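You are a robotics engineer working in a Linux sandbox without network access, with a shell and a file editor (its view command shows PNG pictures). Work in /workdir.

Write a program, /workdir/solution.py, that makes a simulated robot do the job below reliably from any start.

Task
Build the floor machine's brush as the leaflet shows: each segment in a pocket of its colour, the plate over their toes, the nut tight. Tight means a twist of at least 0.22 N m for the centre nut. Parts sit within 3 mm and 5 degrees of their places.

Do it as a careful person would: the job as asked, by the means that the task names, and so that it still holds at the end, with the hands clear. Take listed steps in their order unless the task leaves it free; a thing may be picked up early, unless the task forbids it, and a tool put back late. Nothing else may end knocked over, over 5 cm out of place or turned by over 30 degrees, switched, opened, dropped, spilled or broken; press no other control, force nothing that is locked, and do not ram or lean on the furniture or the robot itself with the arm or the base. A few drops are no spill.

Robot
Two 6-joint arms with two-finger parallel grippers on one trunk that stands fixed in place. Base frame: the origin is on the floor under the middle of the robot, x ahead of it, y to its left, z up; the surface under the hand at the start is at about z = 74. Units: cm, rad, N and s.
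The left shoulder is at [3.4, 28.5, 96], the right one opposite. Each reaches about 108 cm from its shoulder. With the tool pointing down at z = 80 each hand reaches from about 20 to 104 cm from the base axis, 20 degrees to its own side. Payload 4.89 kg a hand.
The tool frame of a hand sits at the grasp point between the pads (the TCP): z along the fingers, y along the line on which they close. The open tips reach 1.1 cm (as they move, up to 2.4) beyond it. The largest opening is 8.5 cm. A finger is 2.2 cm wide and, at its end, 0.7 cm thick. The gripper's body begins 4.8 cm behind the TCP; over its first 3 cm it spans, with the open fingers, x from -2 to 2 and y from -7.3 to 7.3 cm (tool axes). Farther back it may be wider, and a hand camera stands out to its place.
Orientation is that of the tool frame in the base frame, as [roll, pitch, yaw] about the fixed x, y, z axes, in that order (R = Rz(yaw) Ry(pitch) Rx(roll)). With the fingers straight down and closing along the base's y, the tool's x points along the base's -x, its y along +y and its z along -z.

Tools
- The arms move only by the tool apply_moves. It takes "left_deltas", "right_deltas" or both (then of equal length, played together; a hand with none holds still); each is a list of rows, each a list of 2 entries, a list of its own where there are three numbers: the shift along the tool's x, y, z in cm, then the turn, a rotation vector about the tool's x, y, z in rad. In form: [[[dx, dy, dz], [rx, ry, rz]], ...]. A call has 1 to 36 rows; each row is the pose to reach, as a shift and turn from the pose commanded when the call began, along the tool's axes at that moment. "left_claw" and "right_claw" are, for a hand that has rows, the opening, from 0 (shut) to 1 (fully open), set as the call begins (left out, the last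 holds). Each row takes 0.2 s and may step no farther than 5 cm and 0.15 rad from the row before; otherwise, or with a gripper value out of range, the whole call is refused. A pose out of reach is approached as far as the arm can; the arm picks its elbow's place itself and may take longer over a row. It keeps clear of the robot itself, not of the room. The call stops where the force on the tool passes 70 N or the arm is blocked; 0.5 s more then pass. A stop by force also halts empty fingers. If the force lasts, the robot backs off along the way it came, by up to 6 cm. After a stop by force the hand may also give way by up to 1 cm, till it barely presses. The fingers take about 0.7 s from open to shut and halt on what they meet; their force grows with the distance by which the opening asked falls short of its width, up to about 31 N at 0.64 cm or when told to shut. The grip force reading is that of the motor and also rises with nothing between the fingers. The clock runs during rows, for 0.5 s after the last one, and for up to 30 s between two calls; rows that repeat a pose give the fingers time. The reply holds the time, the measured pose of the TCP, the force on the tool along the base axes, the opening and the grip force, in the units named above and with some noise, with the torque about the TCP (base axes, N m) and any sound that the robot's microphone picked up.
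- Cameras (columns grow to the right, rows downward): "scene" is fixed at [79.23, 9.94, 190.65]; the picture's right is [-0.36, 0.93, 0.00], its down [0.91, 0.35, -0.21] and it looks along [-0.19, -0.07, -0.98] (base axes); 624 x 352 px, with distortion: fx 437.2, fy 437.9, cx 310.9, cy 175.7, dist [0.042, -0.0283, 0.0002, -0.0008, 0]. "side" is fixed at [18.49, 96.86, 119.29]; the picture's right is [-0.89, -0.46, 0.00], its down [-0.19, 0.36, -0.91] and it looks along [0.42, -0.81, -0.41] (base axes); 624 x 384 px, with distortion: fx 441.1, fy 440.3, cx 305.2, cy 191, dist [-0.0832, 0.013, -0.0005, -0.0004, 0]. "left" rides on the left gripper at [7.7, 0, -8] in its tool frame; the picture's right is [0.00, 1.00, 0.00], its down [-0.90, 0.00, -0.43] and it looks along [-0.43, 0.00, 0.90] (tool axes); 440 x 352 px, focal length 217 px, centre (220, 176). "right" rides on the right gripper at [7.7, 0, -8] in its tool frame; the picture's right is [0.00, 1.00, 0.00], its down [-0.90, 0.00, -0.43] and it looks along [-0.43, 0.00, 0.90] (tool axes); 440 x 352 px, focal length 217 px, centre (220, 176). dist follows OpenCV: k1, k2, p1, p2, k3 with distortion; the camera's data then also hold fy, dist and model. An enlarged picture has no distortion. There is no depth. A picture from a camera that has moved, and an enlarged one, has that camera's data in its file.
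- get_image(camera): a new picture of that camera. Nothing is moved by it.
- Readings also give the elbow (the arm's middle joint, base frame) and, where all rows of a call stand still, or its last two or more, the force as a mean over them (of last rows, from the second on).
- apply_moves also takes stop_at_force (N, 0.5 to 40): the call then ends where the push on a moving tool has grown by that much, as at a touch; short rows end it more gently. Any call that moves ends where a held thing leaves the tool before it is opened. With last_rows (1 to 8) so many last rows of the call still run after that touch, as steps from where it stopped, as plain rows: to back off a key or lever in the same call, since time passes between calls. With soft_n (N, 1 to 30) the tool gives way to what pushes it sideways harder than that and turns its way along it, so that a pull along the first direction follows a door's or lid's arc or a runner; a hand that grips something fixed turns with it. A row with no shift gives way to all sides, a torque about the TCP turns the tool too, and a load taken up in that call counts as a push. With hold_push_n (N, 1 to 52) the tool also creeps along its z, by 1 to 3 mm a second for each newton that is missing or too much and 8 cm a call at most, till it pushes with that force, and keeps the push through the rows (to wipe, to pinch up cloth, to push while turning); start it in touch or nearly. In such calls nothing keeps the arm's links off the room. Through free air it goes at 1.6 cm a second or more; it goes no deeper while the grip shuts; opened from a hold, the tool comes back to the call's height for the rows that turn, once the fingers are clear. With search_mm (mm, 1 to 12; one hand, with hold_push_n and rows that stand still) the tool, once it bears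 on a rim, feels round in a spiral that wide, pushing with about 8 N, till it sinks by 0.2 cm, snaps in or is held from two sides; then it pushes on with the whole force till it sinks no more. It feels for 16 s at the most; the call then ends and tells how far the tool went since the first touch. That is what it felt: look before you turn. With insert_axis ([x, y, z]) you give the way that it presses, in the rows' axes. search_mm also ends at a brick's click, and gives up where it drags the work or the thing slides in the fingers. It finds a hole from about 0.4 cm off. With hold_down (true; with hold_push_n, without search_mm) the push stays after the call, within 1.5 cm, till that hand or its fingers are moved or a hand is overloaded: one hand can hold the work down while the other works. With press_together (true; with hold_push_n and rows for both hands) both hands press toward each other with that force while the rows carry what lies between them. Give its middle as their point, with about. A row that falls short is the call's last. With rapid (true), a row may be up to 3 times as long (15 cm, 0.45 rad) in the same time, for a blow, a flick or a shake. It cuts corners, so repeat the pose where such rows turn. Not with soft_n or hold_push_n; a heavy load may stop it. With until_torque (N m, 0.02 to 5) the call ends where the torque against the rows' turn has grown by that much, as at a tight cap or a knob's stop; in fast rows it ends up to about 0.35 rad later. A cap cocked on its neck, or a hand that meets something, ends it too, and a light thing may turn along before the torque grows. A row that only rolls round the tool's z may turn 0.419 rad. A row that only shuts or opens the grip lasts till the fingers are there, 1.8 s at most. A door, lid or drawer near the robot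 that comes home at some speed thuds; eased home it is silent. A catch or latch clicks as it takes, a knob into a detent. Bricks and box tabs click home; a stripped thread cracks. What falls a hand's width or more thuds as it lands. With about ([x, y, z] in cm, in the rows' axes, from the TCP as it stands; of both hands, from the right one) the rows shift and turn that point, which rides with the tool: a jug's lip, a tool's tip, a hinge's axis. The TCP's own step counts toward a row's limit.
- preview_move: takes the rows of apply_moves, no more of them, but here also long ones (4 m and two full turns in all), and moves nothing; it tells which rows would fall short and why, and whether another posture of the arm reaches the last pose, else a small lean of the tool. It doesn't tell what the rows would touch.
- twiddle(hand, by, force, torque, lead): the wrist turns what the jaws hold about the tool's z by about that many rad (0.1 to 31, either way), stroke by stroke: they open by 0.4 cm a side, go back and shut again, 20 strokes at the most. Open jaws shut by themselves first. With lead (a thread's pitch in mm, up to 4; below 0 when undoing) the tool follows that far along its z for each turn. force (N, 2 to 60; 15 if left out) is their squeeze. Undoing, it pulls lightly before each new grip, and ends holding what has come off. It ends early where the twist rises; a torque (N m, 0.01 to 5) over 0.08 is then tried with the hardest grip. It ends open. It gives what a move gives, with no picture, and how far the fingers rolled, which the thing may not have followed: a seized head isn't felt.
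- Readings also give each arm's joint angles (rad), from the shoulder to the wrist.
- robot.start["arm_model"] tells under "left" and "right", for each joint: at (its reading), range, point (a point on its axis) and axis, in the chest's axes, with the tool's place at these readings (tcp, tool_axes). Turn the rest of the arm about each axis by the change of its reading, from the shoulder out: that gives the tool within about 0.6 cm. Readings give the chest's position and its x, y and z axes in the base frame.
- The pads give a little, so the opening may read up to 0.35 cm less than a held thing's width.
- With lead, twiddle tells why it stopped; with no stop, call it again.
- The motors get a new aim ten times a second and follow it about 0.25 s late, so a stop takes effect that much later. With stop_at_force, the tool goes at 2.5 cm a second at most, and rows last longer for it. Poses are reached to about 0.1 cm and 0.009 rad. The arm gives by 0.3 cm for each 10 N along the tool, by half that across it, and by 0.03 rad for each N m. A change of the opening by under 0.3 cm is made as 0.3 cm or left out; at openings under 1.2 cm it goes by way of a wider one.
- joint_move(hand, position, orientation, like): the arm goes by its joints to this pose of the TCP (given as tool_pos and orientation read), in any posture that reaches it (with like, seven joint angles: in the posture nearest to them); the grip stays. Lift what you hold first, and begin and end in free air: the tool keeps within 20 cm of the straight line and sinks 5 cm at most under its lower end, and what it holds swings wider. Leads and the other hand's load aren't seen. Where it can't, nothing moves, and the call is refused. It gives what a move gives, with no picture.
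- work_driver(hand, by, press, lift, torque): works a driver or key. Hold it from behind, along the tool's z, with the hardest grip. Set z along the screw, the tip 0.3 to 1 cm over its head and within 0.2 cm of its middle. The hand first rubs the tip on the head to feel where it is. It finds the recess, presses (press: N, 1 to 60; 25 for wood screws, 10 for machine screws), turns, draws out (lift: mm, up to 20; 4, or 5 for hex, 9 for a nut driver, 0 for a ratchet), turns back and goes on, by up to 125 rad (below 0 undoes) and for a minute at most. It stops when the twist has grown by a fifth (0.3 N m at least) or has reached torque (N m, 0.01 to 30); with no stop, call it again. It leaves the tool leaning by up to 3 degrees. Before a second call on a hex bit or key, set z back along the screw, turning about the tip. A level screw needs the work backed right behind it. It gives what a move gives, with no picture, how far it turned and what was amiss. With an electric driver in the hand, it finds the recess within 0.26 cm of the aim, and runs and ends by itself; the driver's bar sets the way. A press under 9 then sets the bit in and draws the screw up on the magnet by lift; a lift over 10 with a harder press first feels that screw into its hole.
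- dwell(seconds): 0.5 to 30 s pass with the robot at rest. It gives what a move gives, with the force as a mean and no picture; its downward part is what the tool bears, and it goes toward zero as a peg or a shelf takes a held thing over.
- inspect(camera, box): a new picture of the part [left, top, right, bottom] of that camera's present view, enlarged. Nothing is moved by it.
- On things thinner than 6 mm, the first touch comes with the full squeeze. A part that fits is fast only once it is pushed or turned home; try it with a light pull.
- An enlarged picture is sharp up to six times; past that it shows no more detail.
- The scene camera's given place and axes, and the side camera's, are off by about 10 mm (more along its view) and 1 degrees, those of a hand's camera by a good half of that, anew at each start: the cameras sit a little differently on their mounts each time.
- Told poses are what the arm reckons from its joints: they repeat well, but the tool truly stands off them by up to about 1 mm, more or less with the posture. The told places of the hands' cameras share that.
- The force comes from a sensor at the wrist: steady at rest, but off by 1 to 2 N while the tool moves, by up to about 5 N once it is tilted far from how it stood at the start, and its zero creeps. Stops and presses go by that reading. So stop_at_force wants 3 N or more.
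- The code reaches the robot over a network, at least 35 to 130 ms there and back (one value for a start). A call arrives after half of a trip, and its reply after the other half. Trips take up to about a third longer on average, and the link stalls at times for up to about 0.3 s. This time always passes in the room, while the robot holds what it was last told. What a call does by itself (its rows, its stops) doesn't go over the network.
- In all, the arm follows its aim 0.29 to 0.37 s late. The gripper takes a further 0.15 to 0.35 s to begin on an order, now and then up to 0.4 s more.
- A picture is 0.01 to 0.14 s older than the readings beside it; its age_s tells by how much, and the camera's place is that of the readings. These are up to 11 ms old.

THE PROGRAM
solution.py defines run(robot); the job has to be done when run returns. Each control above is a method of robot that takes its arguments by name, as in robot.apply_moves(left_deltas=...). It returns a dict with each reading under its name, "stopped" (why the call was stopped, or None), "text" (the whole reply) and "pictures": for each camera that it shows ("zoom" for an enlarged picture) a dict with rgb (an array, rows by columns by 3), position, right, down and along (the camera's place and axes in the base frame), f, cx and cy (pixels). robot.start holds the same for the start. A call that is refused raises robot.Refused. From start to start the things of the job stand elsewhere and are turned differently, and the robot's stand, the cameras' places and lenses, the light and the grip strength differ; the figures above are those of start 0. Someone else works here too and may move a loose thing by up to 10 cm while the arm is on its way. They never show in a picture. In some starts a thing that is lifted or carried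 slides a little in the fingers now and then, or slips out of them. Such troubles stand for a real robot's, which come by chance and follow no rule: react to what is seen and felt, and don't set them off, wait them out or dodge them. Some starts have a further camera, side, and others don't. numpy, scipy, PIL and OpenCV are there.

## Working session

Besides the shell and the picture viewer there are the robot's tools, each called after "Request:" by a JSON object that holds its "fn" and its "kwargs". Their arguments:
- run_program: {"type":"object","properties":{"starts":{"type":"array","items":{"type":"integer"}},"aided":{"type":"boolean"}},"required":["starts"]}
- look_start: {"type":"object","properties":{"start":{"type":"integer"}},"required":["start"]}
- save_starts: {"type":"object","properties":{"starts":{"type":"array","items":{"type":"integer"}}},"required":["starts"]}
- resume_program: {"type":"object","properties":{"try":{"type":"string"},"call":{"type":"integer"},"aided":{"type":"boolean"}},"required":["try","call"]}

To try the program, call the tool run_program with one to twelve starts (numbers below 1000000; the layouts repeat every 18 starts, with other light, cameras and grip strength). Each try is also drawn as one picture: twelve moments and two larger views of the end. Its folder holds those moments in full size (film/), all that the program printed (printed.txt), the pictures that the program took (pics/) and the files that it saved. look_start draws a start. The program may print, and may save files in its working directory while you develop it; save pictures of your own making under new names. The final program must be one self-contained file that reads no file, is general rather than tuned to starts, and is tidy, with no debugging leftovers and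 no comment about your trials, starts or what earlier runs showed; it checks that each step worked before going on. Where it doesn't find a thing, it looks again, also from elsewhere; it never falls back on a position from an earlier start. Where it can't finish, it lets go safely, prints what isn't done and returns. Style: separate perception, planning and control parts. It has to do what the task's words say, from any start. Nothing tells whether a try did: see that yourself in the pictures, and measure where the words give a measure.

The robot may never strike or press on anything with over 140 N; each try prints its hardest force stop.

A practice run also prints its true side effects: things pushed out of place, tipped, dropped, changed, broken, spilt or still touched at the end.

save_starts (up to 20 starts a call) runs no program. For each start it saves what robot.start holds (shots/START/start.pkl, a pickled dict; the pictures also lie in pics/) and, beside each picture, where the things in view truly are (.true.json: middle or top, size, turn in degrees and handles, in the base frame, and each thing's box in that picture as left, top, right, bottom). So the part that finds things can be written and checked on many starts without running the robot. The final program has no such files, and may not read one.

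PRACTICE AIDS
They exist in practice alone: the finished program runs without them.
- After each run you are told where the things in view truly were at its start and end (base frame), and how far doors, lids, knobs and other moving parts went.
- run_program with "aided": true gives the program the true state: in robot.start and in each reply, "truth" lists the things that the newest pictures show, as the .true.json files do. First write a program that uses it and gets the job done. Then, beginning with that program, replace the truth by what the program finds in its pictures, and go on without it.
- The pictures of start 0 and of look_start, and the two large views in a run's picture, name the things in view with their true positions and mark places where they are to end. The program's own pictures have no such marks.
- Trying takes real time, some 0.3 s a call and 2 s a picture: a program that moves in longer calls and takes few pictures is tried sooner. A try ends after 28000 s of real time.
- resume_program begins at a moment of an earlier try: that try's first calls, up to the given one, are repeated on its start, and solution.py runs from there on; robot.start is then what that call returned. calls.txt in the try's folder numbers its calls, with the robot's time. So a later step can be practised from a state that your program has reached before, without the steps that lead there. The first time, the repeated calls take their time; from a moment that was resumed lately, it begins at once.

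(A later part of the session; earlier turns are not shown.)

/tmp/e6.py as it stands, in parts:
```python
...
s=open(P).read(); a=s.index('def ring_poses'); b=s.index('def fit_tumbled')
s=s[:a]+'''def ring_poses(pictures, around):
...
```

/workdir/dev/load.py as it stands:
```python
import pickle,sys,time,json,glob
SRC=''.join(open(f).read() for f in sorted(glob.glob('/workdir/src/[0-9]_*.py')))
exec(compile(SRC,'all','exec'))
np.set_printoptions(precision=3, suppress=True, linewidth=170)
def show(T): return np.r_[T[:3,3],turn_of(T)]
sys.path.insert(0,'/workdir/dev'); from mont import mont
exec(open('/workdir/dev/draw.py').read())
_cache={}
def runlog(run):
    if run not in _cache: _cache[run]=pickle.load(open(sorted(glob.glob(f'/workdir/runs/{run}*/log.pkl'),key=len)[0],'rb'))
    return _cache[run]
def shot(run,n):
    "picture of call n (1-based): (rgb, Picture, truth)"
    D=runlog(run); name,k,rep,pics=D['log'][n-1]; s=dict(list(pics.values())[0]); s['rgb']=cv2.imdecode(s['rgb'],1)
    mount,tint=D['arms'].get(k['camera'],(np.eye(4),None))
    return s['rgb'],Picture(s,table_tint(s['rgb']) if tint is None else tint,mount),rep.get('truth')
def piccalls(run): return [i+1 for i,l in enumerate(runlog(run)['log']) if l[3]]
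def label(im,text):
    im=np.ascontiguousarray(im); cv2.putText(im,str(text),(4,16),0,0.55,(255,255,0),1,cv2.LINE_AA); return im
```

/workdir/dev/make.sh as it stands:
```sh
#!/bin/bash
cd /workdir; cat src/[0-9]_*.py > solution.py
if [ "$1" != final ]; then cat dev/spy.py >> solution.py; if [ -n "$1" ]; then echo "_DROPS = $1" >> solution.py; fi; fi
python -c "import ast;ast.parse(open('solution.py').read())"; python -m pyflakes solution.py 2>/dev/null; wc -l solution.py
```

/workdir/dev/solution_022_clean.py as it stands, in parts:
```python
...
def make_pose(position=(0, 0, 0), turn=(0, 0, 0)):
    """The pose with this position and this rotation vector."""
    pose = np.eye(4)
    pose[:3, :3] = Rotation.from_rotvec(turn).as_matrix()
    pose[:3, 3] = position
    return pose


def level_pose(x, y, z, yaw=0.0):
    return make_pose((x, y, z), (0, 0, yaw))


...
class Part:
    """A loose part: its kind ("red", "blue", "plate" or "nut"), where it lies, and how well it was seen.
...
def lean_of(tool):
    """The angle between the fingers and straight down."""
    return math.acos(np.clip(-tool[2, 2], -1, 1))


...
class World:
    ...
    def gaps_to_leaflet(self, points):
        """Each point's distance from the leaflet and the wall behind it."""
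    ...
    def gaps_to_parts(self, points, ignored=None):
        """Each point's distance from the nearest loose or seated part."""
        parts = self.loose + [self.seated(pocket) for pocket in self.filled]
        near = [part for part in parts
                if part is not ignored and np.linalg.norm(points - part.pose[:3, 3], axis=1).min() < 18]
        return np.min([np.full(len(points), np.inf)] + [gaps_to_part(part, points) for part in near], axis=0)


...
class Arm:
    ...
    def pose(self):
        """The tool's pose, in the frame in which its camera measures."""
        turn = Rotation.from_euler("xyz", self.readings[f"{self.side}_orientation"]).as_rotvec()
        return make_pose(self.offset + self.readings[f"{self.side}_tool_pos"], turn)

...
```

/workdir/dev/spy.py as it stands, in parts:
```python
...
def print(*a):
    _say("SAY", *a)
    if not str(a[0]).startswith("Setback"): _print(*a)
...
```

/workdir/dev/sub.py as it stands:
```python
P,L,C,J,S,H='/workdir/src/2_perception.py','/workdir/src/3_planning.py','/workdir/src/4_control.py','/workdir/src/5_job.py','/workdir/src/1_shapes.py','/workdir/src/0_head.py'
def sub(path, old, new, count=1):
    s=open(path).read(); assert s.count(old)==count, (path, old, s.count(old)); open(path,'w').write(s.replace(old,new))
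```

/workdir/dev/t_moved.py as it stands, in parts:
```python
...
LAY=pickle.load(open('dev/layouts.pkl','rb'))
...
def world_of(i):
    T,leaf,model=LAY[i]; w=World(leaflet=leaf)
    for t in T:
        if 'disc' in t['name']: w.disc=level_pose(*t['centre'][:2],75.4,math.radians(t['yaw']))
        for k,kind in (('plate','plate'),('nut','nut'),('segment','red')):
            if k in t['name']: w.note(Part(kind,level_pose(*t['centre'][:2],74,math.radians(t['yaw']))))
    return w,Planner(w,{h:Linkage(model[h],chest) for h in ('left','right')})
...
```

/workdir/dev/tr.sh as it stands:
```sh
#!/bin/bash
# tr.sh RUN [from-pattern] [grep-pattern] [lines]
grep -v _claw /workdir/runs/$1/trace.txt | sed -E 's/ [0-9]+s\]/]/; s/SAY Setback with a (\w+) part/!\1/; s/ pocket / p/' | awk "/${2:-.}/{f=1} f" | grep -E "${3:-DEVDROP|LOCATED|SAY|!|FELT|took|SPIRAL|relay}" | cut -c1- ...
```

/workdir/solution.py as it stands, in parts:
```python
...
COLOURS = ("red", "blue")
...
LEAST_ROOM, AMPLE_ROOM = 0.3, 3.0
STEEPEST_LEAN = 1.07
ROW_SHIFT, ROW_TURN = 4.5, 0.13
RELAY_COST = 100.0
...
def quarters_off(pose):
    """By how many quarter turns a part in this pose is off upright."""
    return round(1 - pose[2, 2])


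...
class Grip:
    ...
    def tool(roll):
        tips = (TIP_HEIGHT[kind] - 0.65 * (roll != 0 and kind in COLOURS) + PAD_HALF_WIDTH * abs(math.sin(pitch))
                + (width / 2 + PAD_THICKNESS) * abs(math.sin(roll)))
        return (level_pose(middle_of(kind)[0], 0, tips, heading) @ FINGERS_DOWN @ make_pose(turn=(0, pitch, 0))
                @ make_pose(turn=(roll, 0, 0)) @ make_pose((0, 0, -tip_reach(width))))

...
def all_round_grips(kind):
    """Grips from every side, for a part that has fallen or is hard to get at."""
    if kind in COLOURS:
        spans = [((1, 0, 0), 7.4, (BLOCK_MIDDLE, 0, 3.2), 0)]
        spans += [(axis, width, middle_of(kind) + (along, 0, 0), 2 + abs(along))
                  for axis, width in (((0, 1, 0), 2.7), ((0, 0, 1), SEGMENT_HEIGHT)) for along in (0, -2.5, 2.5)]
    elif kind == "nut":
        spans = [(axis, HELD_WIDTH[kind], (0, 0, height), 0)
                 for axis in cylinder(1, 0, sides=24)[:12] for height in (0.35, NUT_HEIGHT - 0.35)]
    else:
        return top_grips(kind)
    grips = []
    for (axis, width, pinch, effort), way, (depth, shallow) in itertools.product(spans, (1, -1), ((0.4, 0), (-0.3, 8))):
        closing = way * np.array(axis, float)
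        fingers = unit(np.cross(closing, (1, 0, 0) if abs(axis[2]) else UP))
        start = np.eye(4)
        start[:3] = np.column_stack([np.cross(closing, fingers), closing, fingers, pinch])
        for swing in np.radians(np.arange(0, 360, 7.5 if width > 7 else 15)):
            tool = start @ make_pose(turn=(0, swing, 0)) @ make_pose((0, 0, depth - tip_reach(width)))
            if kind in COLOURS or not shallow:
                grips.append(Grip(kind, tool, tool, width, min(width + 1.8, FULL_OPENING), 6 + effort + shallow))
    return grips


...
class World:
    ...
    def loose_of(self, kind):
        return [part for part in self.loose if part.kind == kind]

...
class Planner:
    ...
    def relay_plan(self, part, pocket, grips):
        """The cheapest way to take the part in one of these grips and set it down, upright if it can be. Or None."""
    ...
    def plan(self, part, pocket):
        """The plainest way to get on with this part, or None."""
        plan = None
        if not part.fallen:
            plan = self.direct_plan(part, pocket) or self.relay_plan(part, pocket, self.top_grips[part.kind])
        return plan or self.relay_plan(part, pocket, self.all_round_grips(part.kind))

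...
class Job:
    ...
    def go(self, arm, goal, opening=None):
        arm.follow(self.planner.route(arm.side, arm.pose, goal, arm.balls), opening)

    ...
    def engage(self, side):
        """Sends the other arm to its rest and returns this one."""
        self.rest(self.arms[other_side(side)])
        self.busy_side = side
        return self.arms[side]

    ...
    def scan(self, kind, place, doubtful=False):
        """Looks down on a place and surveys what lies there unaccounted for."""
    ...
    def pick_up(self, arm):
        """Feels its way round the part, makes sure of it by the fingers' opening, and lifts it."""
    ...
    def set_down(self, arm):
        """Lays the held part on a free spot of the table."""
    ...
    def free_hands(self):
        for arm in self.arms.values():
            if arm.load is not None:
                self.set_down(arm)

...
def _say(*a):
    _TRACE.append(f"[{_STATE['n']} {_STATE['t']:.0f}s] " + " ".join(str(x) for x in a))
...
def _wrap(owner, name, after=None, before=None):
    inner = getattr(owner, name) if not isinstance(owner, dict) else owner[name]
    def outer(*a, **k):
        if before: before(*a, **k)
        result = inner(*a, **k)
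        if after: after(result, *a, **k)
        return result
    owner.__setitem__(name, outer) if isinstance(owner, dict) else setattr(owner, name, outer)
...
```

Request:
{"fn": "run_program", "kwargs": {"starts": [7000,7001,7002,7003,7004,7005,7006,7007,7008,7009,7010,7011], "aided": true}}

```text
start 7000: the program ran to its end; ended at 706 s after 235 calls; force stops 0; side effects: none; picture: runs/023_start7000/film.png
truly, at the start (base frame, cm): brush disc middle [61.7, -12.2, 76.5], turned -67.0 degrees; brush segment middle [79.3, 41.9, 76.5], turned 179.0 degrees; brush segment middle [56.2, 46.8, 76.5], turned -170.0 degrees; brush segment middle [71.2, -35.7, 76.5], turned -177.0 degrees; brush segment middle [74.8, 34.2, 76.5], turned 163.0 degrees; brush segment middle [80.3, -49.1, 76.5], turned 28.0 degrees; brush segment middle [68.1, -59.1, 76.5], turned -138.0 degrees; brush segment middle [73.8, 20.8, 76.5], turned -165.0 degrees; brush segment middle [83.0, -38.4, 76.5], turned 34.0 degrees; clamp plate middle [90.2, 28.8, 74.8], turned -103.0 degrees; centre nut middle [57.3, -44.6, 74.8], turned 163.0 degrees; brush leaflet middle [95.9, -6.6, 87.3], turned -95.0 degrees
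truly, at the end (base frame, cm): brush disc middle [61.6, -12.2, 76.5], turned -67.0 degrees; brush segment middle [53.8, -15.5, 78.0], turned -156.0 degrees; brush segment middle [53.7, -9.1, 78.0], turned 158.0 degrees; brush segment middle [58.3, -4.4, 78.0], turned 113.0 degrees; brush segment middle [58.5, -20.2, 78.0], turned -112.0 degrees; brush segment middle [65.0, -20.0, 78.0], turned -67.0 degrees; brush segment middle [69.5, -15.3, 78.0], turned -22.0 degrees; brush segment middle [69.4, -8.8, 78.0], turned 23.0 degrees; brush segment middle [64.8, -4.3, 78.0], turned 68.0 degrees; clamp plate middle [61.6, -12.2, 77.0], turned -126.0 degrees; centre nut middle [61.6, -12.2, 78.6], turned 132.0 degrees
truly, parts that move: light switch rocker turns from -7 (shut) to 7 (open) degrees: 7 at the start, 7 to 7 on the way, 7 at the end
The brush is built.
calls 235 robot 706s real 381s

start 7001: the program ran to its end; ended at 667 s after 217 calls; force stops 0; side effects: none; picture: runs/023_start7001/film.png
truly, at the start (base frame, cm): brush disc middle [57.9, -2.6, 76.5], turned 94.0 degrees; brush segment middle [70.7, 40.8, 76.5], turned -176.0 degrees; brush segment middle [82.5, 42.1, 76.5], turned -99.0 degrees; brush segment middle [59.6, -25.9, 76.5], turned 74.0 degrees; brush segment middle [80.4, 9.9, 76.5], turned 126.0 degrees; brush segment middle [81.3, -44.1, 76.5], turned -125.0 degrees; brush segment middle [73.3, -44.6, 76.5], turned 77.0 degrees; brush segment middle [54.6, 27.9, 76.5], turned 139.0 degrees; brush segment middle [64.9, -41.1, 76.5], turned -40.0 degrees; clamp plate middle [82.5, 23.4, 74.8], turned -89.0 degrees; centre nut middle [79.5, -17.5, 74.8], turned -21.0 degrees
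truly, at the end (base frame, cm): brush disc middle [57.9, -2.5, 76.5], turned 94.0 degrees; brush segment middle [66.4, -1.8, 78.0], turned 4.0 degrees; brush segment middle [63.4, 3.9, 78.0], turned 49.0 degrees; brush segment middle [49.4, -3.1, 78.0], turned -176.0 degrees; brush segment middle [52.3, -9.0, 78.0], turned -131.0 degrees; brush segment middle [58.5, -11.0, 78.0], turned -86.0 degrees; brush segment middle [64.3, -8.1, 78.0], turned -41.0 degrees; brush segment middle [57.2, 6.0, 78.0], turned 94.0 degrees; brush segment middle [51.4, 3.1, 78.0], turned 139.0 degrees; clamp plate middle [57.9, -2.5, 77.0], turned -86.0 degrees; centre nut middle [57.9, -2.5, 78.6], turned -61.0 degrees
truly, parts that move: light switch rocker turns from -7 (shut) to 7 (open) degrees: 7 at the start, 7 to 7 on the way, 7 at the end
The brush is built.
calls 217 robot 667s real 360s

start 7002: the program ran to its end; ended at 718 s after 220 calls; force stops 0; side effects: none; picture: runs/023_start7002/film.png
truly, at the start (base frame, cm): brush disc middle [54.9, 7.7, 76.5], turned 3.0 degrees; brush segment middle [75.4, 47.9, 76.5], turned -81.0 degrees; brush segment middle [70.4, 38.9, 76.5], turned 3.0 degrees; brush segment middle [48.3, -31.0, 76.5], turned 60.0 degrees; brush segment middle [73.7, 29.5, 76.5], turned -105.0 degrees; brush segment middle [50.8, -11.4, 76.5], turned -169.0 degrees; brush segment middle [67.8, -43.0, 76.5], turned 119.0 degrees; brush segment middle [56.6, 30.9, 76.5], turned -31.0 degrees; brush segment middle [76.7, -30.8, 76.5], turned -113.0 degrees; clamp plate middle [58.8, 53.2, 74.8], turned 55.0 degrees; centre nut middle [66.2, -16.7, 74.8], turned -38.0 degrees; brush leaflet middle [86.1, -2.6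, 87.3], turned -86.0 degrees
truly, at the end (base frame, cm): brush disc middle [55.1, 8.1, 76.5], turned 2.0 degrees; brush segment middle [55.4, -0.3, 78.0], turned -88.0 degrees; brush segment middle [48.8, 13.9, 78.0], turned 137.0 degrees; brush segment middle [54.8, 16.6, 78.0], turned 92.0 degrees; brush segment middle [49.3, 1.9, 78.0], turned -133.0 degrees; brush segment middle [63.5, 8.5, 78.0], turned 2.0 degrees; brush segment middle [60.8, 14.4, 78.0], turned 47.0 degrees; brush segment middle [46.6, 7.8, 78.0], turned -178.0 degrees; brush segment middle [61.3, 2.4, 78.0], turned -42.0 degrees; clamp plate middle [55.0, 8.2, 77.0], turned 78.0 degrees; centre nut middle [55.1, 8.1, 78.6], turned -59.0 degrees
The brush is built.
calls 220 robot 718s real 395s

start 7003: the program ran to its end; ended at 1286 s after 470 calls; force stops 0; side effects: none; picture: runs/023_start7003/film.png
truly, at the start (base frame, cm): brush disc middle [61.9, -3.7, 76.5], turned 1.0 degrees; brush segment middle [47.2, 18.9, 76.5], turned 76.0 degrees; brush segment middle [89.8, 35.8, 76.5], turned 170.0 degrees; brush segment middle [53.5, -30.5, 76.5], turned -142.0 degrees; brush segment middle [74.1, 21.1, 76.5], turned 180.0 degrees; brush segment middle [68.6, -22.8, 76.5], turned 1.0 degrees; brush segment middle [67.0, -53.3, 76.5], turned 176.0 degrees; brush segment middle [64.3, 28.5, 76.5], turned 96.0 degrees; brush segment middle [71.8, -42.2, 76.5], turned 13.0 degrees; clamp plate middle [88.1, 19.0, 74.8], turned 19.0 degrees; centre nut middle [67.0, -31.3, 74.8], turned 94.0 degrees
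truly, at the end (base frame, cm): brush disc middle [62.5, -4.1, 76.5], turned -2.0 degrees; brush segment middle [62.2, -12.5, 78.0], turned -92.0 degrees; brush segment middle [56.7, 2.1, 78.0], turned 133.0 degrees; brush segment middle [62.8, 4.4, 78.0], turned 88.0 degrees; brush segment middle [68.7, 1.8, 78.0], turned 44.0 degrees; brush segment middle [70.9, -4.3, 78.0], turned -2.0 degrees; brush segment middle [56.3, -9.9, 78.0], turned -137.0 degrees; brush segment middle [54.0, -3.8, 78.0], turned 178.0 degrees; brush segment middle [68.3, -10.3, 78.0], turned -47.0 degrees; clamp plate middle [62.5, -4.1, 77.0], turned -3.0 degrees; centre nut middle [62.5, -4.1, 78.6], turned -4.0 degrees
The brush is built.
calls 470 robot 1286s real 728s

start 7004: the program ran to its end; ended at 776 s after 250 calls; force stops 0; side effects: none; picture: runs/023_start7004/film.png
truly, at the start (base frame, cm): brush disc middle [77.1, 0.4, 76.5], turned -88.0 degrees; brush segment middle [99.5, 26.2, 76.5], turned -111.0 degrees; brush segment middle [87.0, 34.9, 76.5], turned -137.0 degrees; brush segment middle [70.4, -42.2, 76.5], turned -99.0 degrees; brush segment middle [70.2, 45.4, 76.5], turned 83.0 degrees; brush segment middle [61.2, -22.0, 76.5], turned 171.0 degrees; brush segment middle [101.0, -36.0, 76.5], turned 78.0 degrees; brush segment middle [75.3, 33.9, 76.5], turned 25.0 degrees; brush segment middle [82.0, -37.3, 76.5], turned -12.0 degrees; clamp plate middle [70.2, 22.8, 74.8], turned 159.0 degrees; centre nut middle [67.4, -57.5, 74.8], turned -147.0 degrees
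truly, at the end (base frame, cm): brush disc middle [77.1, 0.3, 76.5], turned -88.0 degrees; brush segment middle [85.6, 0.6, 78.0], turned 2.0 degrees; brush segment middle [83.0, 6.5, 78.0], turned 47.0 degrees; brush segment middle [77.4, -8.2, 77.9], turned -88.0 degrees; brush segment middle [71.3, -5.9, 78.0], turned -133.0 degrees; brush segment middle [68.6, 0.1, 78.0], turned -178.0 degrees; brush segment middle [83.3, -5.5, 78.0], turned -43.0 degrees; brush segment middle [76.9, 8.9, 78.0], turned 92.0 degrees; brush segment middle [70.9, 6.2, 78.0], turned 137.0 degrees; clamp plate middle [77.1, 0.3, 77.0], turned 166.0 degrees; centre nut middle [77.1, 0.3, 78.6], turned 131.0 degrees
truly, parts that move: light switch rocker turns from -7 (shut) to 7 (open) degrees: 7 at the start, 7 to 7 on the way, 7 at the end
The brush is built.
calls 250 robot 776s real 416s

start 7005: the program ran to its end; ended at 651 s after 214 calls; force stops 0; side effects: none; picture: runs/023_start7005/film.png
truly, at the start (base frame, cm): brush disc middle [65.5, -9.0, 76.5], turned -90.0 degrees; brush segment middle [57.5, 11.5, 76.5], turned -22.0 degrees; brush segment middle [51.4, 24.4, 76.5], turned 48.0 degrees; brush segment middle [84.6, -41.2, 76.5], turned 26.0 degrees; brush segment middle [62.8, 27.7, 76.5], turned -117.0 degrees; brush segment middle [63.8, -28.4, 76.5], turned 170.0 degrees; brush segment middle [70.8, -44.7, 76.5], turned 90.0 degrees; brush segment middle [79.3, 36.7, 76.5], turned -178.0 degrees; brush segment middle [76.0, -61.4, 76.5], turned 40.0 degrees; clamp plate middle [82.2, 25.6, 74.8], turned -150.0 degrees; centre nut middle [56.3, -42.4, 74.8], turned 50.0 degrees
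truly, at the end (base frame, cm): brush disc middle [65.4, -9.0, 76.5], turned -90.0 degrees; brush segment middle [73.9, -9.1, 78.0], turned 0.0 degrees; brush segment middle [71.4, -15.0, 78.0], turned -45.0 degrees; brush segment middle [65.4, -17.5, 78.0], turned -90.0 degrees; brush segment middle [59.4, -15.1, 78.0], turned -135.0 degrees; brush segment middle [65.5, -0.5, 78.0], turned 90.0 degrees; brush segment middle [71.4, -3.1, 78.0], turned 45.0 degrees; brush segment middle [56.9, -9.0, 78.0], turned -180.0 degrees; brush segment middle [59.4, -3.0, 78.0], turned 135.0 degrees; clamp plate middle [65.4, -9.1, 77.0], turned -150.0 degrees; centre nut middle [65.4, -9.0, 78.6], turned 16.0 degrees
The brush is built.
calls 214 robot 651s real 360s

start 7006: the program ran to its end; ended at 791 s after 269 calls; force stops 0; side effects: none; picture: runs/023_start7006/film.png
truly, at the start (base frame, cm): brush disc middle [75.5, 6.0, 76.5], turned -90.0 degrees; brush segment middle [82.8, 45.4, 76.5], turned -78.0 degrees; brush segment middle [66.6, 29.9, 76.5], turned 124.0 degrees; brush segment middle [86.1, -14.0, 76.5], turned 145.0 degrees; brush segment middle [94.0, 44.9, 76.5], turned -154.0 degrees; brush segment middle [63.3, -16.6, 76.5], turned 168.0 degrees; brush segment middle [63.2, -38.2, 76.5], turned -85.0 degrees; brush segment middle [67.0, 45.4, 76.5], turned -34.0 degrees; brush segment middle [80.9, -30.4, 76.5], turned 96.0 degrees; clamp plate middle [84.5, 28.7, 74.8], turned 114.0 degrees; centre nut middle [100.1, -21.1, 74.8], turned -179.0 degrees
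truly, at the end (base frame, cm): brush disc middle [75.6, 5.8, 76.5], turned -91.0 degrees; brush segment middle [84.1, 5.7, 78.0], turned -1.0 degrees; brush segment middle [81.7, 11.6, 78.0], turned 44.0 degrees; brush segment middle [75.5, -2.7, 78.0], turned -91.0 degrees; brush segment middle [81.6, -0.3, 78.0], turned -46.0 degrees; brush segment middle [67.2, 5.9, 78.0], turned 179.0 degrees; brush segment middle [69.7, 11.8, 78.0], turned 134.0 degrees; brush segment middle [75.8, 14.2, 78.0], turned 89.0 degrees; brush segment middle [69.6, -0.2, 78.0], turned -136.0 degrees; clamp plate middle [75.6, 5.7, 77.0], turned 114.0 degrees; centre nut middle [75.6, 5.8, 78.6], turned 164.0 degrees
truly, parts that move: light switch rocker turns from -7 (shut) to 7 (open) degrees: 7 at the start, 7 to 7 on the way, 7 at the end
The brush is built.
calls 269 robot 791s real 426s

start 7007: the program ran to its end; ended at 677 s after 218 calls; force stops 0; side effects: none; picture: runs/023_start7007/film.png
truly, at the start (base frame, cm): brush disc middle [77.8, 5.5, 76.5], turned 81.0 degrees; brush segment middle [75.1, 45.6, 76.5], turned 1.0 degrees; brush segment middle [86.3, 49.8, 76.5], turned -82.0 degrees; brush segment middle [86.7, -30.4, 76.5], turned -31.0 degrees; brush segment middle [67.1, 24.7, 76.5], turned -2.0 degrees; brush segment middle [78.8, -17.5, 76.5], turned 142.0 degrees; brush segment middle [64.5, -26.8, 76.5], turned 104.0 degrees; brush segment middle [76.5, 57.7, 76.5], turned 173.0 degrees; brush segment middle [69.4, -36.6, 76.5], turned 152.0 degrees; clamp plate middle [92.7, 33.6, 74.8], turned 51.0 degrees; centre nut middle [87.9, -20.5, 74.8], turned -52.0 degrees
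truly, at the end (base frame, cm): brush disc middle [77.8, 5.5, 76.5], turned 81.0 degrees; brush segment middle [79.1, 13.9, 78.0], turned 81.0 degrees; brush segment middle [70.9, 0.4, 78.0], turned -144.0 degrees; brush segment middle [69.3, 6.8, 78.0], turned 171.0 degrees; brush segment middle [84.6, 10.5, 78.0], turned 36.0 degrees; brush segment middle [76.4, -2.9, 78.0], turned -99.0 degrees; brush segment middle [82.8, -1.4, 78.0], turned -54.0 degrees; brush segment middle [86.2, 4.1, 78.0], turned -9.0 degrees; brush segment middle [72.7, 12.3, 78.0], turned 126.0 degrees; clamp plate middle [77.7, 5.4, 77.0], turned 29.0 degrees; centre nut middle [77.8, 5.5, 78.6], turned -111.0 degrees
The brush is built.
calls 218 robot 677s real 346s

start 7008: the program ran to its end; ended at 722 s after 235 calls; force stops 0; side effects: none; picture: runs/023_start7008/film.png
truly, at the start (base frame, cm): brush disc middle [56.5, -11.7, 76.5], turned -80.0 degrees; brush segment middle [40.4, 19.9, 76.5], turned -87.0 degrees; brush segment middle [58.3, 24.6, 76.5], turned -15.0 degrees; brush segment middle [74.1, -57.5, 76.5], turned 162.0 degrees; brush segment middle [57.1, 14.1, 76.5], turned -156.0 degrees; brush segment middle [47.3, -35.4, 76.5], turned -113.0 degrees; brush segment middle [55.7, -43.1, 76.5], turned 81.0 degrees; brush segment middle [73.6, 35.2, 76.5], turned -45.0 degrees; brush segment middle [75.1, -38.8, 76.5], turned 74.0 degrees; clamp plate middle [72.3, 12.9, 74.8], turned 90.0 degrees; centre nut middle [68.3, -43.7, 74.8], turned 68.0 degrees; brush leaflet middle [88.4, -9.0, 87.3], turned -90.0 degrees
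truly, at the end (base frame, cm): brush disc middle [56.5, -11.9, 76.5], turned -79.0 degrees; brush segment middle [58.2, -20.2, 78.0], turned -79.0 degrees; brush segment middle [51.8, -18.9, 78.0], turned -125.0 degrees; brush segment middle [55.0, -3.5, 78.0], turned 101.0 degrees; brush segment middle [61.4, -4.8, 78.0], turned 56.0 degrees; brush segment middle [48.2, -13.5, 78.0], turned -169.0 degrees; brush segment middle [49.5, -7.0, 78.0], turned 146.0 degrees; brush segment middle [64.9, -10.3, 78.0], turned 11.0 degrees; brush segment middle [63.6, -16.6, 78.0], turned -34.0 degrees; clamp plate middle [56.6, -11.9, 77.0], turned 92.0 degrees; centre nut middle [56.5, -11.9, 78.6], turned 56.0 degrees
truly, parts that move: light switch rocker turns from -7 (shut) to 7 (open) degrees: 7 at the start, 7 to 7 on the way, 7 at the end
The brush is built.
calls 235 robot 722s real 402s

start 7009: the program ran to its end; ended at 712 s after 235 calls; force stops 0; side effects: none; picture: runs/023_start7009/film.png
truly, at the start (base frame, cm): brush disc middle [75.5, -9.0, 76.5], turned -90.0 degrees; brush segment middle [64.0, 12.5, 76.5], turned 131.0 degrees; brush segment middle [77.5, 20.7, 76.5], turned 123.0 degrees; brush segment middle [78.1, -38.4, 76.5], turned -21.0 degrees; brush segment middle [74.8, 11.3, 76.5], turned -157.0 degrees; brush segment middle [75.0, -29.3, 76.5], turned -142.0 degrees; brush segment middle [88.9, -53.1, 76.5], turned -93.0 degrees; brush segment middle [77.8, 35.0, 76.5], turned -44.0 degrees; brush segment middle [69.3, -47.9, 76.5], turned 65.0 degrees; clamp plate middle [92.9, 21.7, 74.8], turned -132.0 degrees; centre nut middle [87.6, -35.4, 74.8], turned 161.0 degrees
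truly, at the end (base frame, cm): brush disc middle [75.5, -9.1, 76.5], turned -90.0 degrees; brush segment middle [75.5, -0.5, 78.0], turned 90.0 degrees; brush segment middle [81.5, -3.0, 78.0], turned 45.0 degrees; brush segment middle [84.0, -9.1, 78.0], turned 0.0 degrees; brush segment middle [69.5, -15.1, 78.0], turned -135.0 degrees; brush segment middle [75.5, -17.6, 78.0], turned -90.0 degrees; brush segment middle [69.5, -3.0, 78.0], turned 135.0 degrees; brush segment middle [67.0, -9.1, 78.0], turned 180.0 degrees; brush segment middle [81.6, -15.1, 78.0], turned -45.0 degrees; clamp plate middle [75.5, -9.0, 77.0], turned -132.0 degrees; centre nut middle [75.5, -9.1, 78.6], turned 114.0 degrees
The brush is built.
calls 235 robot 712s real 383s

start 7010: the program ran to its end; ended at 704 s after 242 calls; force stops 0; side effects: none; picture: runs/023_start7010/film.png
truly, at the start (base frame, cm): brush disc middle [59.3, 8.3, 76.5], turned -83.0 degrees; brush segment middle [48.2, 28.8, 76.5], turned -16.0 degrees; brush segment middle [50.2, 42.5, 76.5], turned -155.0 degrees; brush segment middle [45.0, -18.8, 76.5], turned -8.0 degrees; brush segment middle [48.2, 51.8, 76.5], turned -33.0 degrees; brush segment middle [70.5, -13.3, 76.5], turned 139.0 degrees; brush segment middle [68.4, -42.4, 76.5], turned 57.0 degrees; brush segment middle [61.0, 56.8, 76.5], turned 22.0 degrees; brush segment middle [62.5, -29.6, 76.5], turned 98.0 degrees; clamp plate middle [74.5, 40.0, 74.8], turned 90.0 degrees; centre nut middle [84.2, -22.7, 74.8], turned -91.0 degrees; brush leaflet middle [87.3, 11.6, 87.3], turned -88.0 degrees
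truly, at the end (base frame, cm): brush disc middle [59.2, 8.3, 76.5], turned -83.0 degrees; brush segment middle [67.7, 9.2, 78.0], turned 6.0 degrees; brush segment middle [64.5, 14.9, 78.0], turned 52.0 degrees; brush segment middle [58.3, 16.8, 78.0], turned 97.0 degrees; brush segment middle [52.6, 13.5, 78.0], turned 141.0 degrees; brush segment middle [60.2, -0.2, 78.0], turned -83.0 degrees; brush segment middle [54.0, 1.6, 78.0], turned -128.0 degrees; brush segment middle [50.8, 7.3, 78.0], turned -173.0 degrees; brush segment middle [65.9, 3.0, 78.0], turned -38.0 degrees; clamp plate middle [59.2, 8.3, 77.0], turned 90.0 degrees; centre nut middle [59.2, 8.3, 78.6], turned -127.0 degrees
The brush is built.
calls 242 robot 704s real 375s

start 7011: the program ran to its end; ended at 721 s after 245 calls; force stops 0; side effects: none; picture: runs/023_start7011/film.png
truly, at the start (base frame, cm): brush disc middle [50.9, -7.0, 76.5], turned 0.0 degrees; brush segment middle [71.6, 7.2, 76.5], turned 1.0 degrees; brush segment middle [75.6, 33.7, 76.5], turned -90.0 degrees; brush segment middle [64.5, -37.0, 76.5], turned -66.0 degrees; brush segment middle [55.6, 17.9, 76.5], turned 149.0 degrees; brush segment middle [71.1, -17.1, 76.5], turned 169.0 degrees; brush segment middle [57.2, -46.1, 76.5], turned -7.0 degrees; brush segment middle [67.5, 41.3, 76.5], turned 15.0 degrees; brush segment middle [84.1, -32.1, 76.5], turned 21.0 degrees; clamp plate middle [71.9, 20.1, 74.8], turned -2.0 degrees; centre nut middle [50.3, -31.3, 74.8], turned 35.0 degrees; brush leaflet middle [88.4, -4.0, 87.3], turned -90.0 degrees
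truly, at the end (base frame, cm): brush disc middle [51.0, -6.9, 76.5], turned 1.0 degrees; brush segment middle [59.5, -6.8, 78.0], turned 1.0 degrees; brush segment middle [57.1, -12.8, 78.0], turned -44.0 degrees; brush segment middle [50.8, 1.6, 78.0], turned 91.0 degrees; brush segment middle [45.0, -13.0, 78.0], turned -134.0 degrees; brush segment middle [42.5, -7.0, 78.0], turned -179.0 degrees; brush segment middle [44.9, -0.9, 78.0], turned 136.0 degrees; brush segment middle [51.1, -15.3, 78.0], turned -89.0 degrees; brush segment middle [57.0, -0.8, 78.0], turned 46.0 degrees; clamp plate middle [50.9, -6.9, 77.0], turned -2.0 degrees; centre nut middle [51.0, -6.9, 78.6], turned -54.0 degrees
The brush is built.
calls 245 robot 721s real 401s
```

```bash
cd /workdir && grep -h "SAY" runs/023_*/trace.txt | sed -E 's/.*SAY //; s/Setback with a (red|blue) part/segment/' | sort | uniq -c | sort -rn; W=140 dev/tr.sh 023_start7003 . 'DRAG|LOCATED|SAY|!|took|SPIRAL|relay|FELT|home' 70; grep -h SOUND runs/023_*/trace.txt | sed -E 's/.*SOUND//' | sort | uniq -c
```

```text
     12 The brush is built.
      4 segment: it slipped out of the fingers
      4 segment: it has slid in the fingers
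      3 segment: the fingers met something
      3 segment: it is not where it was
      1 segment: the fingers missed it
      1 segment: it would not go into its pocket
[46] home 0.04 [0.01 0.05 0.04]
[63] home 0.02 [-0.01 -0.01  0.02]
[80] home 0.03 [-0.03 -0.05  0.03]
[86] !red: it is not where it was
[96] LOCATED ('red', '(60.32,-25.84,76.72,y4,t1)', 1.05, ([60.3, -25.9, 76.5], 3.0, 0))
[106] !red: it slipped out of the fingers
[116] LOCATED ('red', '(79.42,1.12,77.18,y-82,t166)', 1.0, ([79.2, 1.3, 76.5], -85.0, 180))
[119] PICK red (79.42,1.12,77.18,y-82,t166) left p0 relay w 7.4 lean 47 38 side 219.7
[125] took False 8.16
[127] !red: the fingers missed it
[138] LOCATED ('red', '(79.46,1.02,76.80,y-86,t174)', 1.05, ([79.3, 1.1, 76.5], -85.0, 180))
[140] PICK red (79.46,1.02,76.80,y-86,t174) left p0 relay w 7.4 lean 33 60 side 224.2
[146] !red: the fingers met something
[156] LOCATED ('red', '(79.81,0.95,76.77,y-86,t177)', 1.06, ([79.6, 1.0, 76.5], -87.0, 180))
[158] PICK red (79.81,0.95,76.77,y-86,t177) left p0 relay w 7.4 lean 31 60 side 225.1
[164] !red: the fingers met something
[174] LOCATED ('red', '(80.03,0.81,76.90,y-86,t175)', 1.05, ([79.9, 0.9, 76.5], -87.0, 180))
[176] PICK red (80.03,0.81,76.90,y-86,t175) left p0 relay w 7.4 lean 51 38 side 223.6
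[182] took True 7.84
[199] LOCATED ('red', '(58.21,21.32,75.41,y-45,t90)', 1.17, ([58.2, 21.2, 75.4], -45.0, 93))
[201] PICK red (58.21,21.32,75.41,y-45,t90) left p0 relay w 7.4 lean 45 45 up 116.9
[207] took True 7.36
[224] LOCATED ('red', '(58.49,24.45,76.69,y-45,t4)', 1.07, ([58.6, 24.5, 76.5], -46.0, 0))
[240] SPIRAL
[242] home 0.21 [ 0.21 -0.22  0.21]
[248] SPIRAL
[250] home 0.22 [ 0.13 -0.31  0.22]
[251] !red: it would not go into its pocket
[274] SPIRAL
[275] home -0.03 [ 0.18 -0.28 -0.03]
[286] !blue: it slipped out of the fingers
[296] LOCATED ('blue', '(89.85,35.88,76.55,y170,t1)', 1.09, ([89.8, 35.8, 76.5], 170.0, 0))
[310] home 0.02 [0.   0.02 0.02]
[326] home -0.07 [-0.01 -0.02 -0.08]
[345] SPIRAL
[347] home 0.35 [-0.26 -0.03  0.35]
[350] !blue: it has slid in the fingers
[353] !blue: it slipped out of the fingers
[364] LOCATED ('blue', '(70.36,-41.90,76.68,y13,t7)', 1.07, ([70.4, -42.2, 76.5], 13.0, 0))
[378] home 0.0 [-0.04  0.02  0.  ]
[388] !blue: it slipped out of the fingers
[398] LOCATED ('blue', '(66.92,-53.17,76.71,y176,t2)', 1.06, ([66.8, -53.3, 76.5], 176.0, 0))
[412] home 0.03 [-0.04 -0.01  0.03]
[429] home 0.01 [-0.03  0.02  0.01]
[436] FELT plate -0.01
[453] SPIRAL
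[454] home 0.04 [ 0.05 -0.03  0.04]
[468] FELT nut -0.03
[470] SAY The brush is built.
      2  ['heard: thud']
```

```bash
cd /workdir && python - <<'E'
exec(open('dev/sub.py').read())
sub(L,'''            if kind in COLOURS or not shallow:
''','''            meets_toe = width > 7 and tool[2, 2] > math.cos(TOE_SHADOW)
            if not meets_toe and (kind in COLOURS or not shallow):
''')
sub(L,'''STEEPEST_LEAN = 1.07
''','''STEEPEST_LEAN, TOE_SHADOW = 1.07, 0.88
''')
sub(L,'''    """Grips from every side, for a part that has fallen or is hard to get at."""
''','''    """Grips from every side, for a part that has fallen or is hard to get at.

    Fingers that take a segment end to end must pass its toe, so they cannot come from straight under its block.
    """
''')
E
cat dev/t_rescue.py; cat > dev/topple.py <<'E'

# dev: stand one segment of each colour on its bristles before the job begins
def _topple(r, job):
    w, pl = job.world, job.planner
    rng = np.random.default_rng(int(w.disc[0, 3] * 1000))
    for kind in COLOURS:
        parts = [p for p in w.loose_of(kind) if not p.fallen]; part = parts[rng.integers(len(parts))]
        for quarters in (1, 2):
            grips = [copy.copy(g) for g in pl.all_round_grips(kind) if g.width > 7]
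            for g in grips: g.__dict__["rests"] = [x for x in g.rests if quarters_off(x) == quarters]
            try:
                job.plan = pl.relay_plan(part, None, grips)
                if job.plan is None: break
                arm = job.engage(job.plan.side)
                job.go(arm, job.plan.hover, job.plan.grip.opening); job.pick_up(arm); job.set_down(arm)
                place = job.doubts[-1][1]
                while job.doubts: job.scan(*job.doubts.pop(), doubtful=True)
                part = min(w.loose, key=lambda p: np.linalg.norm(p.middle - place))
            except Setback as e:
                _say("TOPPLE failed", e); job.doubts += filter(None, [e.doubt]); job.free_hands(); break
    _say("TOPPLED")
_wrap(Job, "get_bearings", _topple)
E
dev/make.sh && cat dev/topple.py >> solution.py
```

```text
exec(open('/workdir/dev/load.py').read())
LAY=pickle.load(open('dev/layouts.pkl','rb')); rng=np.random.default_rng(1); chest=make_pose((0,0,96))
for i,(T,leaf,model) in list(LAY.items())[:int(sys.argv[1])]:
    w=World(leaflet=leaf)
    for t in T:
        if 'disc' in t['name']: w.disc=level_pose(*t['centre'][:2],75.4,math.radians(t['yaw']))
        for k in ('plate','nut'):
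            if k in t['name']: w.note(Part(k,level_pose(*t['centre'][:2],74)))
    for t,c in zip([t for t in T if 'segment' in t['name']],['red','blue']*4): w.note(Part(c,level_pose(*t['centre'][:2],74,math.radians(t['yaw']))))
    P=Planner(w,{h:Linkage(model[h],chest) for h in ('left','right')}); line=''; t0=time.time()
    direct=[P.plan(p,0) for p in w.loose]
    line+=' '.join('-' if d is None else f'{d.cost:.0f}' for d in direct)+' | '
    for part in [w.loose_of('red')[0],w.loose_of('blue')[-1],w.loose_of('nut')[0]]:
        w.loose.remove(part)
        pose=part.pose@make_pose((0,2.5 if part.is_segment else 0,1.5 if part.is_segment else 1.75),(1.62,0,0)); q=Part(part.kind,pose,fallen=True,surveyed=True)
        for _ in range(3):
            w.loose.append(q); p=P.plan(q,0 if q.is_segment else None); w.loose.remove(q)
            if p is None: line+='NONE'; break
            spot=P.free_spot(p); line+=f'{p.side[0]}{p.cost:.0f}/w{p.grip.width}/{math.degrees(lean_of(p.grasp)):.0f}>{math.degrees(lean_of(p.rest@p.grip.held)):.0f}'
            if spot is None: line+='NOSPOT'; break
            try:
                balls=hand_balls(p.grip.width,Part(q.kind,np.linalg.inv(p.grip.held)))
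                line+=f"r{len(P.route(p.side,P.risen(p.side,p.lifted,balls,LIFT),shifted(spot@p.grip.held,LIFT*UP),balls))},"
            except Setback as e: line+='NOROUTE'
            if spot[2,2]>0.5: break
            q=Part(q.kind,spot,fallen=True)
        line+='  '; w.loose.append(part)
    print(i,line,f'{time.time()-t0:.0f}s')
2097 solution.py
```

```bash
cd /workdir && cat > dev/t_upside.py <<'E'
import sys; sys.argv=sys.argv[:1]; __name__='x'
exec(open('/workdir/dev/t_moved.py').read())
for shadow in (0.0,0.88):
  TOE_SHADOW=shadow; tally=collections.Counter(); rng=np.random.default_rng(1)
  for i in LAY:
    w,P=world_of(i)
    segs=[p for p in w.loose if p.is_segment]
    for part in segs[:4]+segs[-2:]:
        k=w.loose.index(part); u=rng.uniform(0,0.6); xy=part.pose[:2,3]*(1-u)+w.disc[:2,3]*u
        new=Part('red',level_pose(*xy,79.1,rng.uniform(0,6.3))@make_pose(turn=(math.pi+rng.normal()*0.07,0,0)),fallen=True,surveyed=True)
        pts=np.vstack([s.corners for s in new.shapes]+[new.middle]); w.loose[k]=new
        if w.gaps_to_parts(pts,new).min()>0.3 and w.gaps_to_leaflet(pts).min()>0 and np.linalg.norm(pts[:,:2]-w.disc[:2,3],axis=1).min()>14.3:
            p=P.plan(new,0); tally[p and (p.grip.width,quarters_off(p.rest),round(math.degrees(lean_of(p.grasp))/10)*10)]+=1
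        w.loose[k]=part
  print(shadow,dict(tally))
E
python dev/t_upside.py
```

```text
0.0 {(7.4, 1, 50): 28, (7.4, 1, 40): 29, (7.4, 1, 30): 7, (7.4, 2, 0): 1, (7.4, 1, 20): 1, (2.7, 2, 0): 1}
0.88 {(7.4, 1, 50): 47, (7.4, 1, 60): 9, (2.7, 2, 10): 3, (7.4, 1, 40): 3, (2.7, 2, 0): 4, None: 1}
```

Request:
{"fn": "run_program", "kwargs": {"starts": [58,59,60,61,62], "aided": true}}

```text
start 58: the program ran to its end; ended at 1237 s after 413 calls; force stops 0; side effects: none; picture: runs/024_start58/film.png
truly, at the start (base frame, cm): brush disc middle [75.5, 6.0, 76.5], turned -90.0 degrees; brush segment middle [82.8, 45.4, 76.5], turned -78.0 degrees; brush segment middle [66.6, 29.9, 76.5], turned 124.0 degrees; brush segment middle [86.1, -14.0, 76.5], turned 145.0 degrees; brush segment middle [94.0, 44.9, 76.5], turned -154.0 degrees; brush segment middle [63.3, -16.6, 76.5], turned 168.0 degrees; brush segment middle [63.2, -38.2, 76.5], turned -85.0 degrees; brush segment middle [67.0, 45.4, 76.5], turned -34.0 degrees; brush segment middle [80.9, -30.4, 76.5], turned 96.0 degrees; clamp plate middle [84.5, 28.7, 74.8], turned 114.0 degrees; centre nut middle [100.1, -21.1, 74.8], turned -179.0 degrees
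truly, at the end (base frame, cm): brush disc middle [75.5, 5.9, 76.5], turned -90.0 degrees; brush segment middle [84.0, 5.9, 78.0], turned 0.0 degrees; brush segment middle [81.5, 11.9, 78.0], turned 45.0 degrees; brush segment middle [75.5, -2.6, 78.0], turned -90.0 degrees; brush segment middle [81.5, -0.1, 78.0], turned -45.0 degrees; brush segment middle [67.0, 6.0, 78.0], turned 180.0 degrees; brush segment middle [69.4, 11.9, 78.0], turned 135.0 degrees; brush segment middle [75.5, 14.4, 78.0], turned 90.0 degrees; brush segment middle [69.5, -0.1, 78.0], turned -135.0 degrees; clamp plate middle [75.5, 5.9, 77.0], turned 114.0 degrees; centre nut middle [75.5, 5.9, 78.6], turned 127.0 degrees
The brush is built.
calls 413 robot 1237s real 619s

start 59: the program ran to its end; ended at 1258 s after 446 calls; force stops 0; side effects: none; picture: runs/024_start59/film.png
truly, at the start (base frame, cm): brush disc middle [77.8, 5.5, 76.5], turned 81.0 degrees; brush segment middle [75.1, 45.6, 76.5], turned 1.0 degrees; brush segment middle [86.3, 49.8, 76.5], turned -82.0 degrees; brush segment middle [86.7, -30.4, 76.5], turned -31.0 degrees; brush segment middle [67.1, 24.7, 76.5], turned -2.0 degrees; brush segment middle [78.8, -17.5, 76.5], turned 142.0 degrees; brush segment middle [64.5, -26.8, 76.5], turned 104.0 degrees; brush segment middle [76.5, 57.7, 76.5], turned 173.0 degrees; brush segment middle [69.4, -36.6, 76.5], turned 152.0 degrees; clamp plate middle [92.7, 33.6, 74.8], turned 51.0 degrees; centre nut middle [87.9, -20.5, 74.8], turned -52.0 degrees
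truly, at the end (base frame, cm): brush disc middle [77.8, 5.5, 76.5], turned 81.0 degrees; brush segment middle [86.2, 4.2, 78.0], turned -9.0 degrees; brush segment middle [84.7, 10.6, 78.0], turned 36.0 degrees; brush segment middle [69.4, 6.9, 78.0], turned 171.0 degrees; brush segment middle [82.8, -1.4, 78.0], turned -54.0 degrees; brush segment middle [76.5, -2.9, 78.0], turned -99.0 degrees; brush segment middle [70.9, 0.6, 78.0], turned -144.0 degrees; brush segment middle [79.2, 14.0, 78.0], turned 81.0 degrees; brush segment middle [72.9, 12.4, 78.0], turned 126.0 degrees; clamp plate middle [77.8, 5.5, 77.0], turned 73.0 degrees; centre nut middle [77.8, 5.5, 78.6], turned -113.0 degrees
The brush is built.
calls 446 robot 1258s real 631s

start 60: the program ran to its end; ended at 1075 s after 371 calls; force stops 0; side effects: none; picture: runs/024_start60/film.png
truly, at the start (base frame, cm): brush disc middle [56.5, -11.7, 76.5], turned -80.0 degrees; brush segment middle [40.4, 19.9, 76.5], turned -87.0 degrees; brush segment middle [58.3, 24.6, 76.5], turned -15.0 degrees; brush segment middle [74.1, -57.5, 76.5], turned 162.0 degrees; brush segment middle [57.1, 14.1, 76.5], turned -156.0 degrees; brush segment middle [47.3, -35.4, 76.5], turned -113.0 degrees; brush segment middle [55.7, -43.1, 76.5], turned 81.0 degrees; brush segment middle [73.6, 35.2, 76.5], turned -45.0 degrees; brush segment middle [75.1, -38.8, 76.5], turned 74.0 degrees; clamp plate middle [72.3, 12.9, 74.8], turned 90.0 degrees; centre nut middle [68.3, -43.7, 74.8], turned 68.0 degrees; brush leaflet middle [88.4, -9.0, 87.3], turned -90.0 degrees
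truly, at the end (base frame, cm): brush disc middle [56.5, -11.8, 76.5], turned -80.0 degrees; brush segment middle [58.1, -20.1, 78.0], turned -80.0 degrees; brush segment middle [51.7, -18.8, 78.0], turned -125.0 degrees; brush segment middle [48.1, -13.3, 78.0], turned -170.0 degrees; brush segment middle [61.3, -4.8, 78.0], turned 55.0 degrees; brush segment middle [64.9, -10.2, 78.0], turned 10.0 degrees; brush segment middle [63.5, -16.6, 78.0], turned -35.0 degrees; brush segment middle [55.0, -3.4, 78.0], turned 100.0 degrees; brush segment middle [49.5, -6.9, 78.0], turned 145.0 degrees; clamp plate middle [56.6, -11.8, 77.0], turned 93.0 degrees; centre nut middle [56.5, -11.8, 78.6], turned 31.0 degrees
truly, parts that move: light switch rocker turns from -7 (shut) to 7 (open) degrees: 7 at the start, 7 to 7 on the way, 7 at the end
The brush is built.
calls 371 robot 1075s real 537s

start 61: the program ran to its end; ended at 1404 s after 530 calls; force stops 0; side effects: none; picture: runs/024_start61/film.png
truly, at the start (base frame, cm): brush disc middle [75.5, -9.0, 76.5], turned -90.0 degrees; brush segment middle [64.0, 12.6, 76.5], turned 132.0 degrees; brush segment middle [77.5, 20.7, 76.5], turned 123.0 degrees; brush segment middle [78.1, -38.4, 76.5], turned -21.0 degrees; brush segment middle [74.8, 11.3, 76.5], turned -157.0 degrees; brush segment middle [75.0, -29.3, 76.5], turned -142.0 degrees; brush segment middle [89.0, -53.1, 76.5], turned -93.0 degrees; brush segment middle [77.8, 35.0, 76.5], turned -44.0 degrees; brush segment middle [69.3, -47.9, 76.5], turned 65.0 degrees; clamp plate middle [92.9, 21.7, 74.8], turned -132.0 degrees; centre nut middle [87.6, -35.3, 74.8], turned 161.0 degrees
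truly, at the end (base frame, cm): brush disc middle [75.5, -9.0, 76.5], turned -90.0 degrees; brush segment middle [75.5, -0.4, 78.0], turned 90.0 degrees; brush segment middle [69.5, -15.0, 78.0], turned -135.0 degrees; brush segment middle [84.1, -9.0, 78.0], turned 0.0 degrees; brush segment middle [69.5, -3.0, 78.0], turned 135.0 degrees; brush segment middle [75.5, -17.5, 78.0], turned -90.0 degrees; brush segment middle [81.6, -15.0, 78.0], turned -45.0 degrees; brush segment middle [67.0, -9.0, 78.0], turned -180.0 degrees; brush segment middle [81.6, -3.0, 78.0], turned 45.0 degrees; clamp plate middle [75.6, -9.0, 77.0], turned -122.0 degrees; centre nut middle [75.5, -9.0, 78.6], turned 113.0 degrees
The brush is built.
calls 530 robot 1404s real 698s

start 62: the program ran to its end; ended at 1175 s after 414 calls; force stops 0; side effects: none; picture: runs/024_start62/film.png
truly, at the start (base frame, cm): brush disc middle [59.3, 8.3, 76.5], turned -83.0 degrees; brush segment middle [48.2, 28.8, 76.5], turned -16.0 degrees; brush segment middle [50.2, 42.5, 76.5], turned -155.0 degrees; brush segment middle [45.0, -18.8, 76.5], turned -8.0 degrees; brush segment middle [48.2, 51.8, 76.5], turned -33.0 degrees; brush segment middle [70.5, -13.3, 76.5], turned 139.0 degrees; brush segment middle [68.4, -42.4, 76.5], turned 57.0 degrees; brush segment middle [61.0, 56.8, 76.5], turned 22.0 degrees; brush segment middle [62.5, -29.6, 76.5], turned 98.0 degrees; clamp plate middle [74.5, 39.9, 74.8], turned 90.0 degrees; centre nut middle [84.2, -22.7, 74.8], turned -91.0 degrees; brush leaflet middle [87.3, 11.5, 87.3], turned -88.0 degrees
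truly, at the end (base frame, cm): brush disc middle [59.3, 8.2, 76.5], turned -83.0 degrees; brush segment middle [67.8, 9.2, 78.0], turned 7.0 degrees; brush segment middle [64.6, 15.0, 78.0], turned 52.0 degrees; brush segment middle [58.4, 16.7, 78.0], turned 97.0 degrees; brush segment middle [52.6, 13.5, 78.0], turned 142.0 degrees; brush segment middle [50.8, 7.3, 78.0], turned -173.0 degrees; brush segment middle [66.0, 2.9, 78.0], turned -38.0 degrees; brush segment middle [60.3, -0.2, 78.0], turned -84.0 degrees; brush segment middle [54.0, 1.5, 78.0], turned -129.0 degrees; clamp plate middle [59.3, 8.2, 77.0], turned 90.0 degrees; centre nut middle [59.3, 8.2, 78.6], turned -111.0 degrees
The brush is built.
calls 414 robot 1175s real 588s
```

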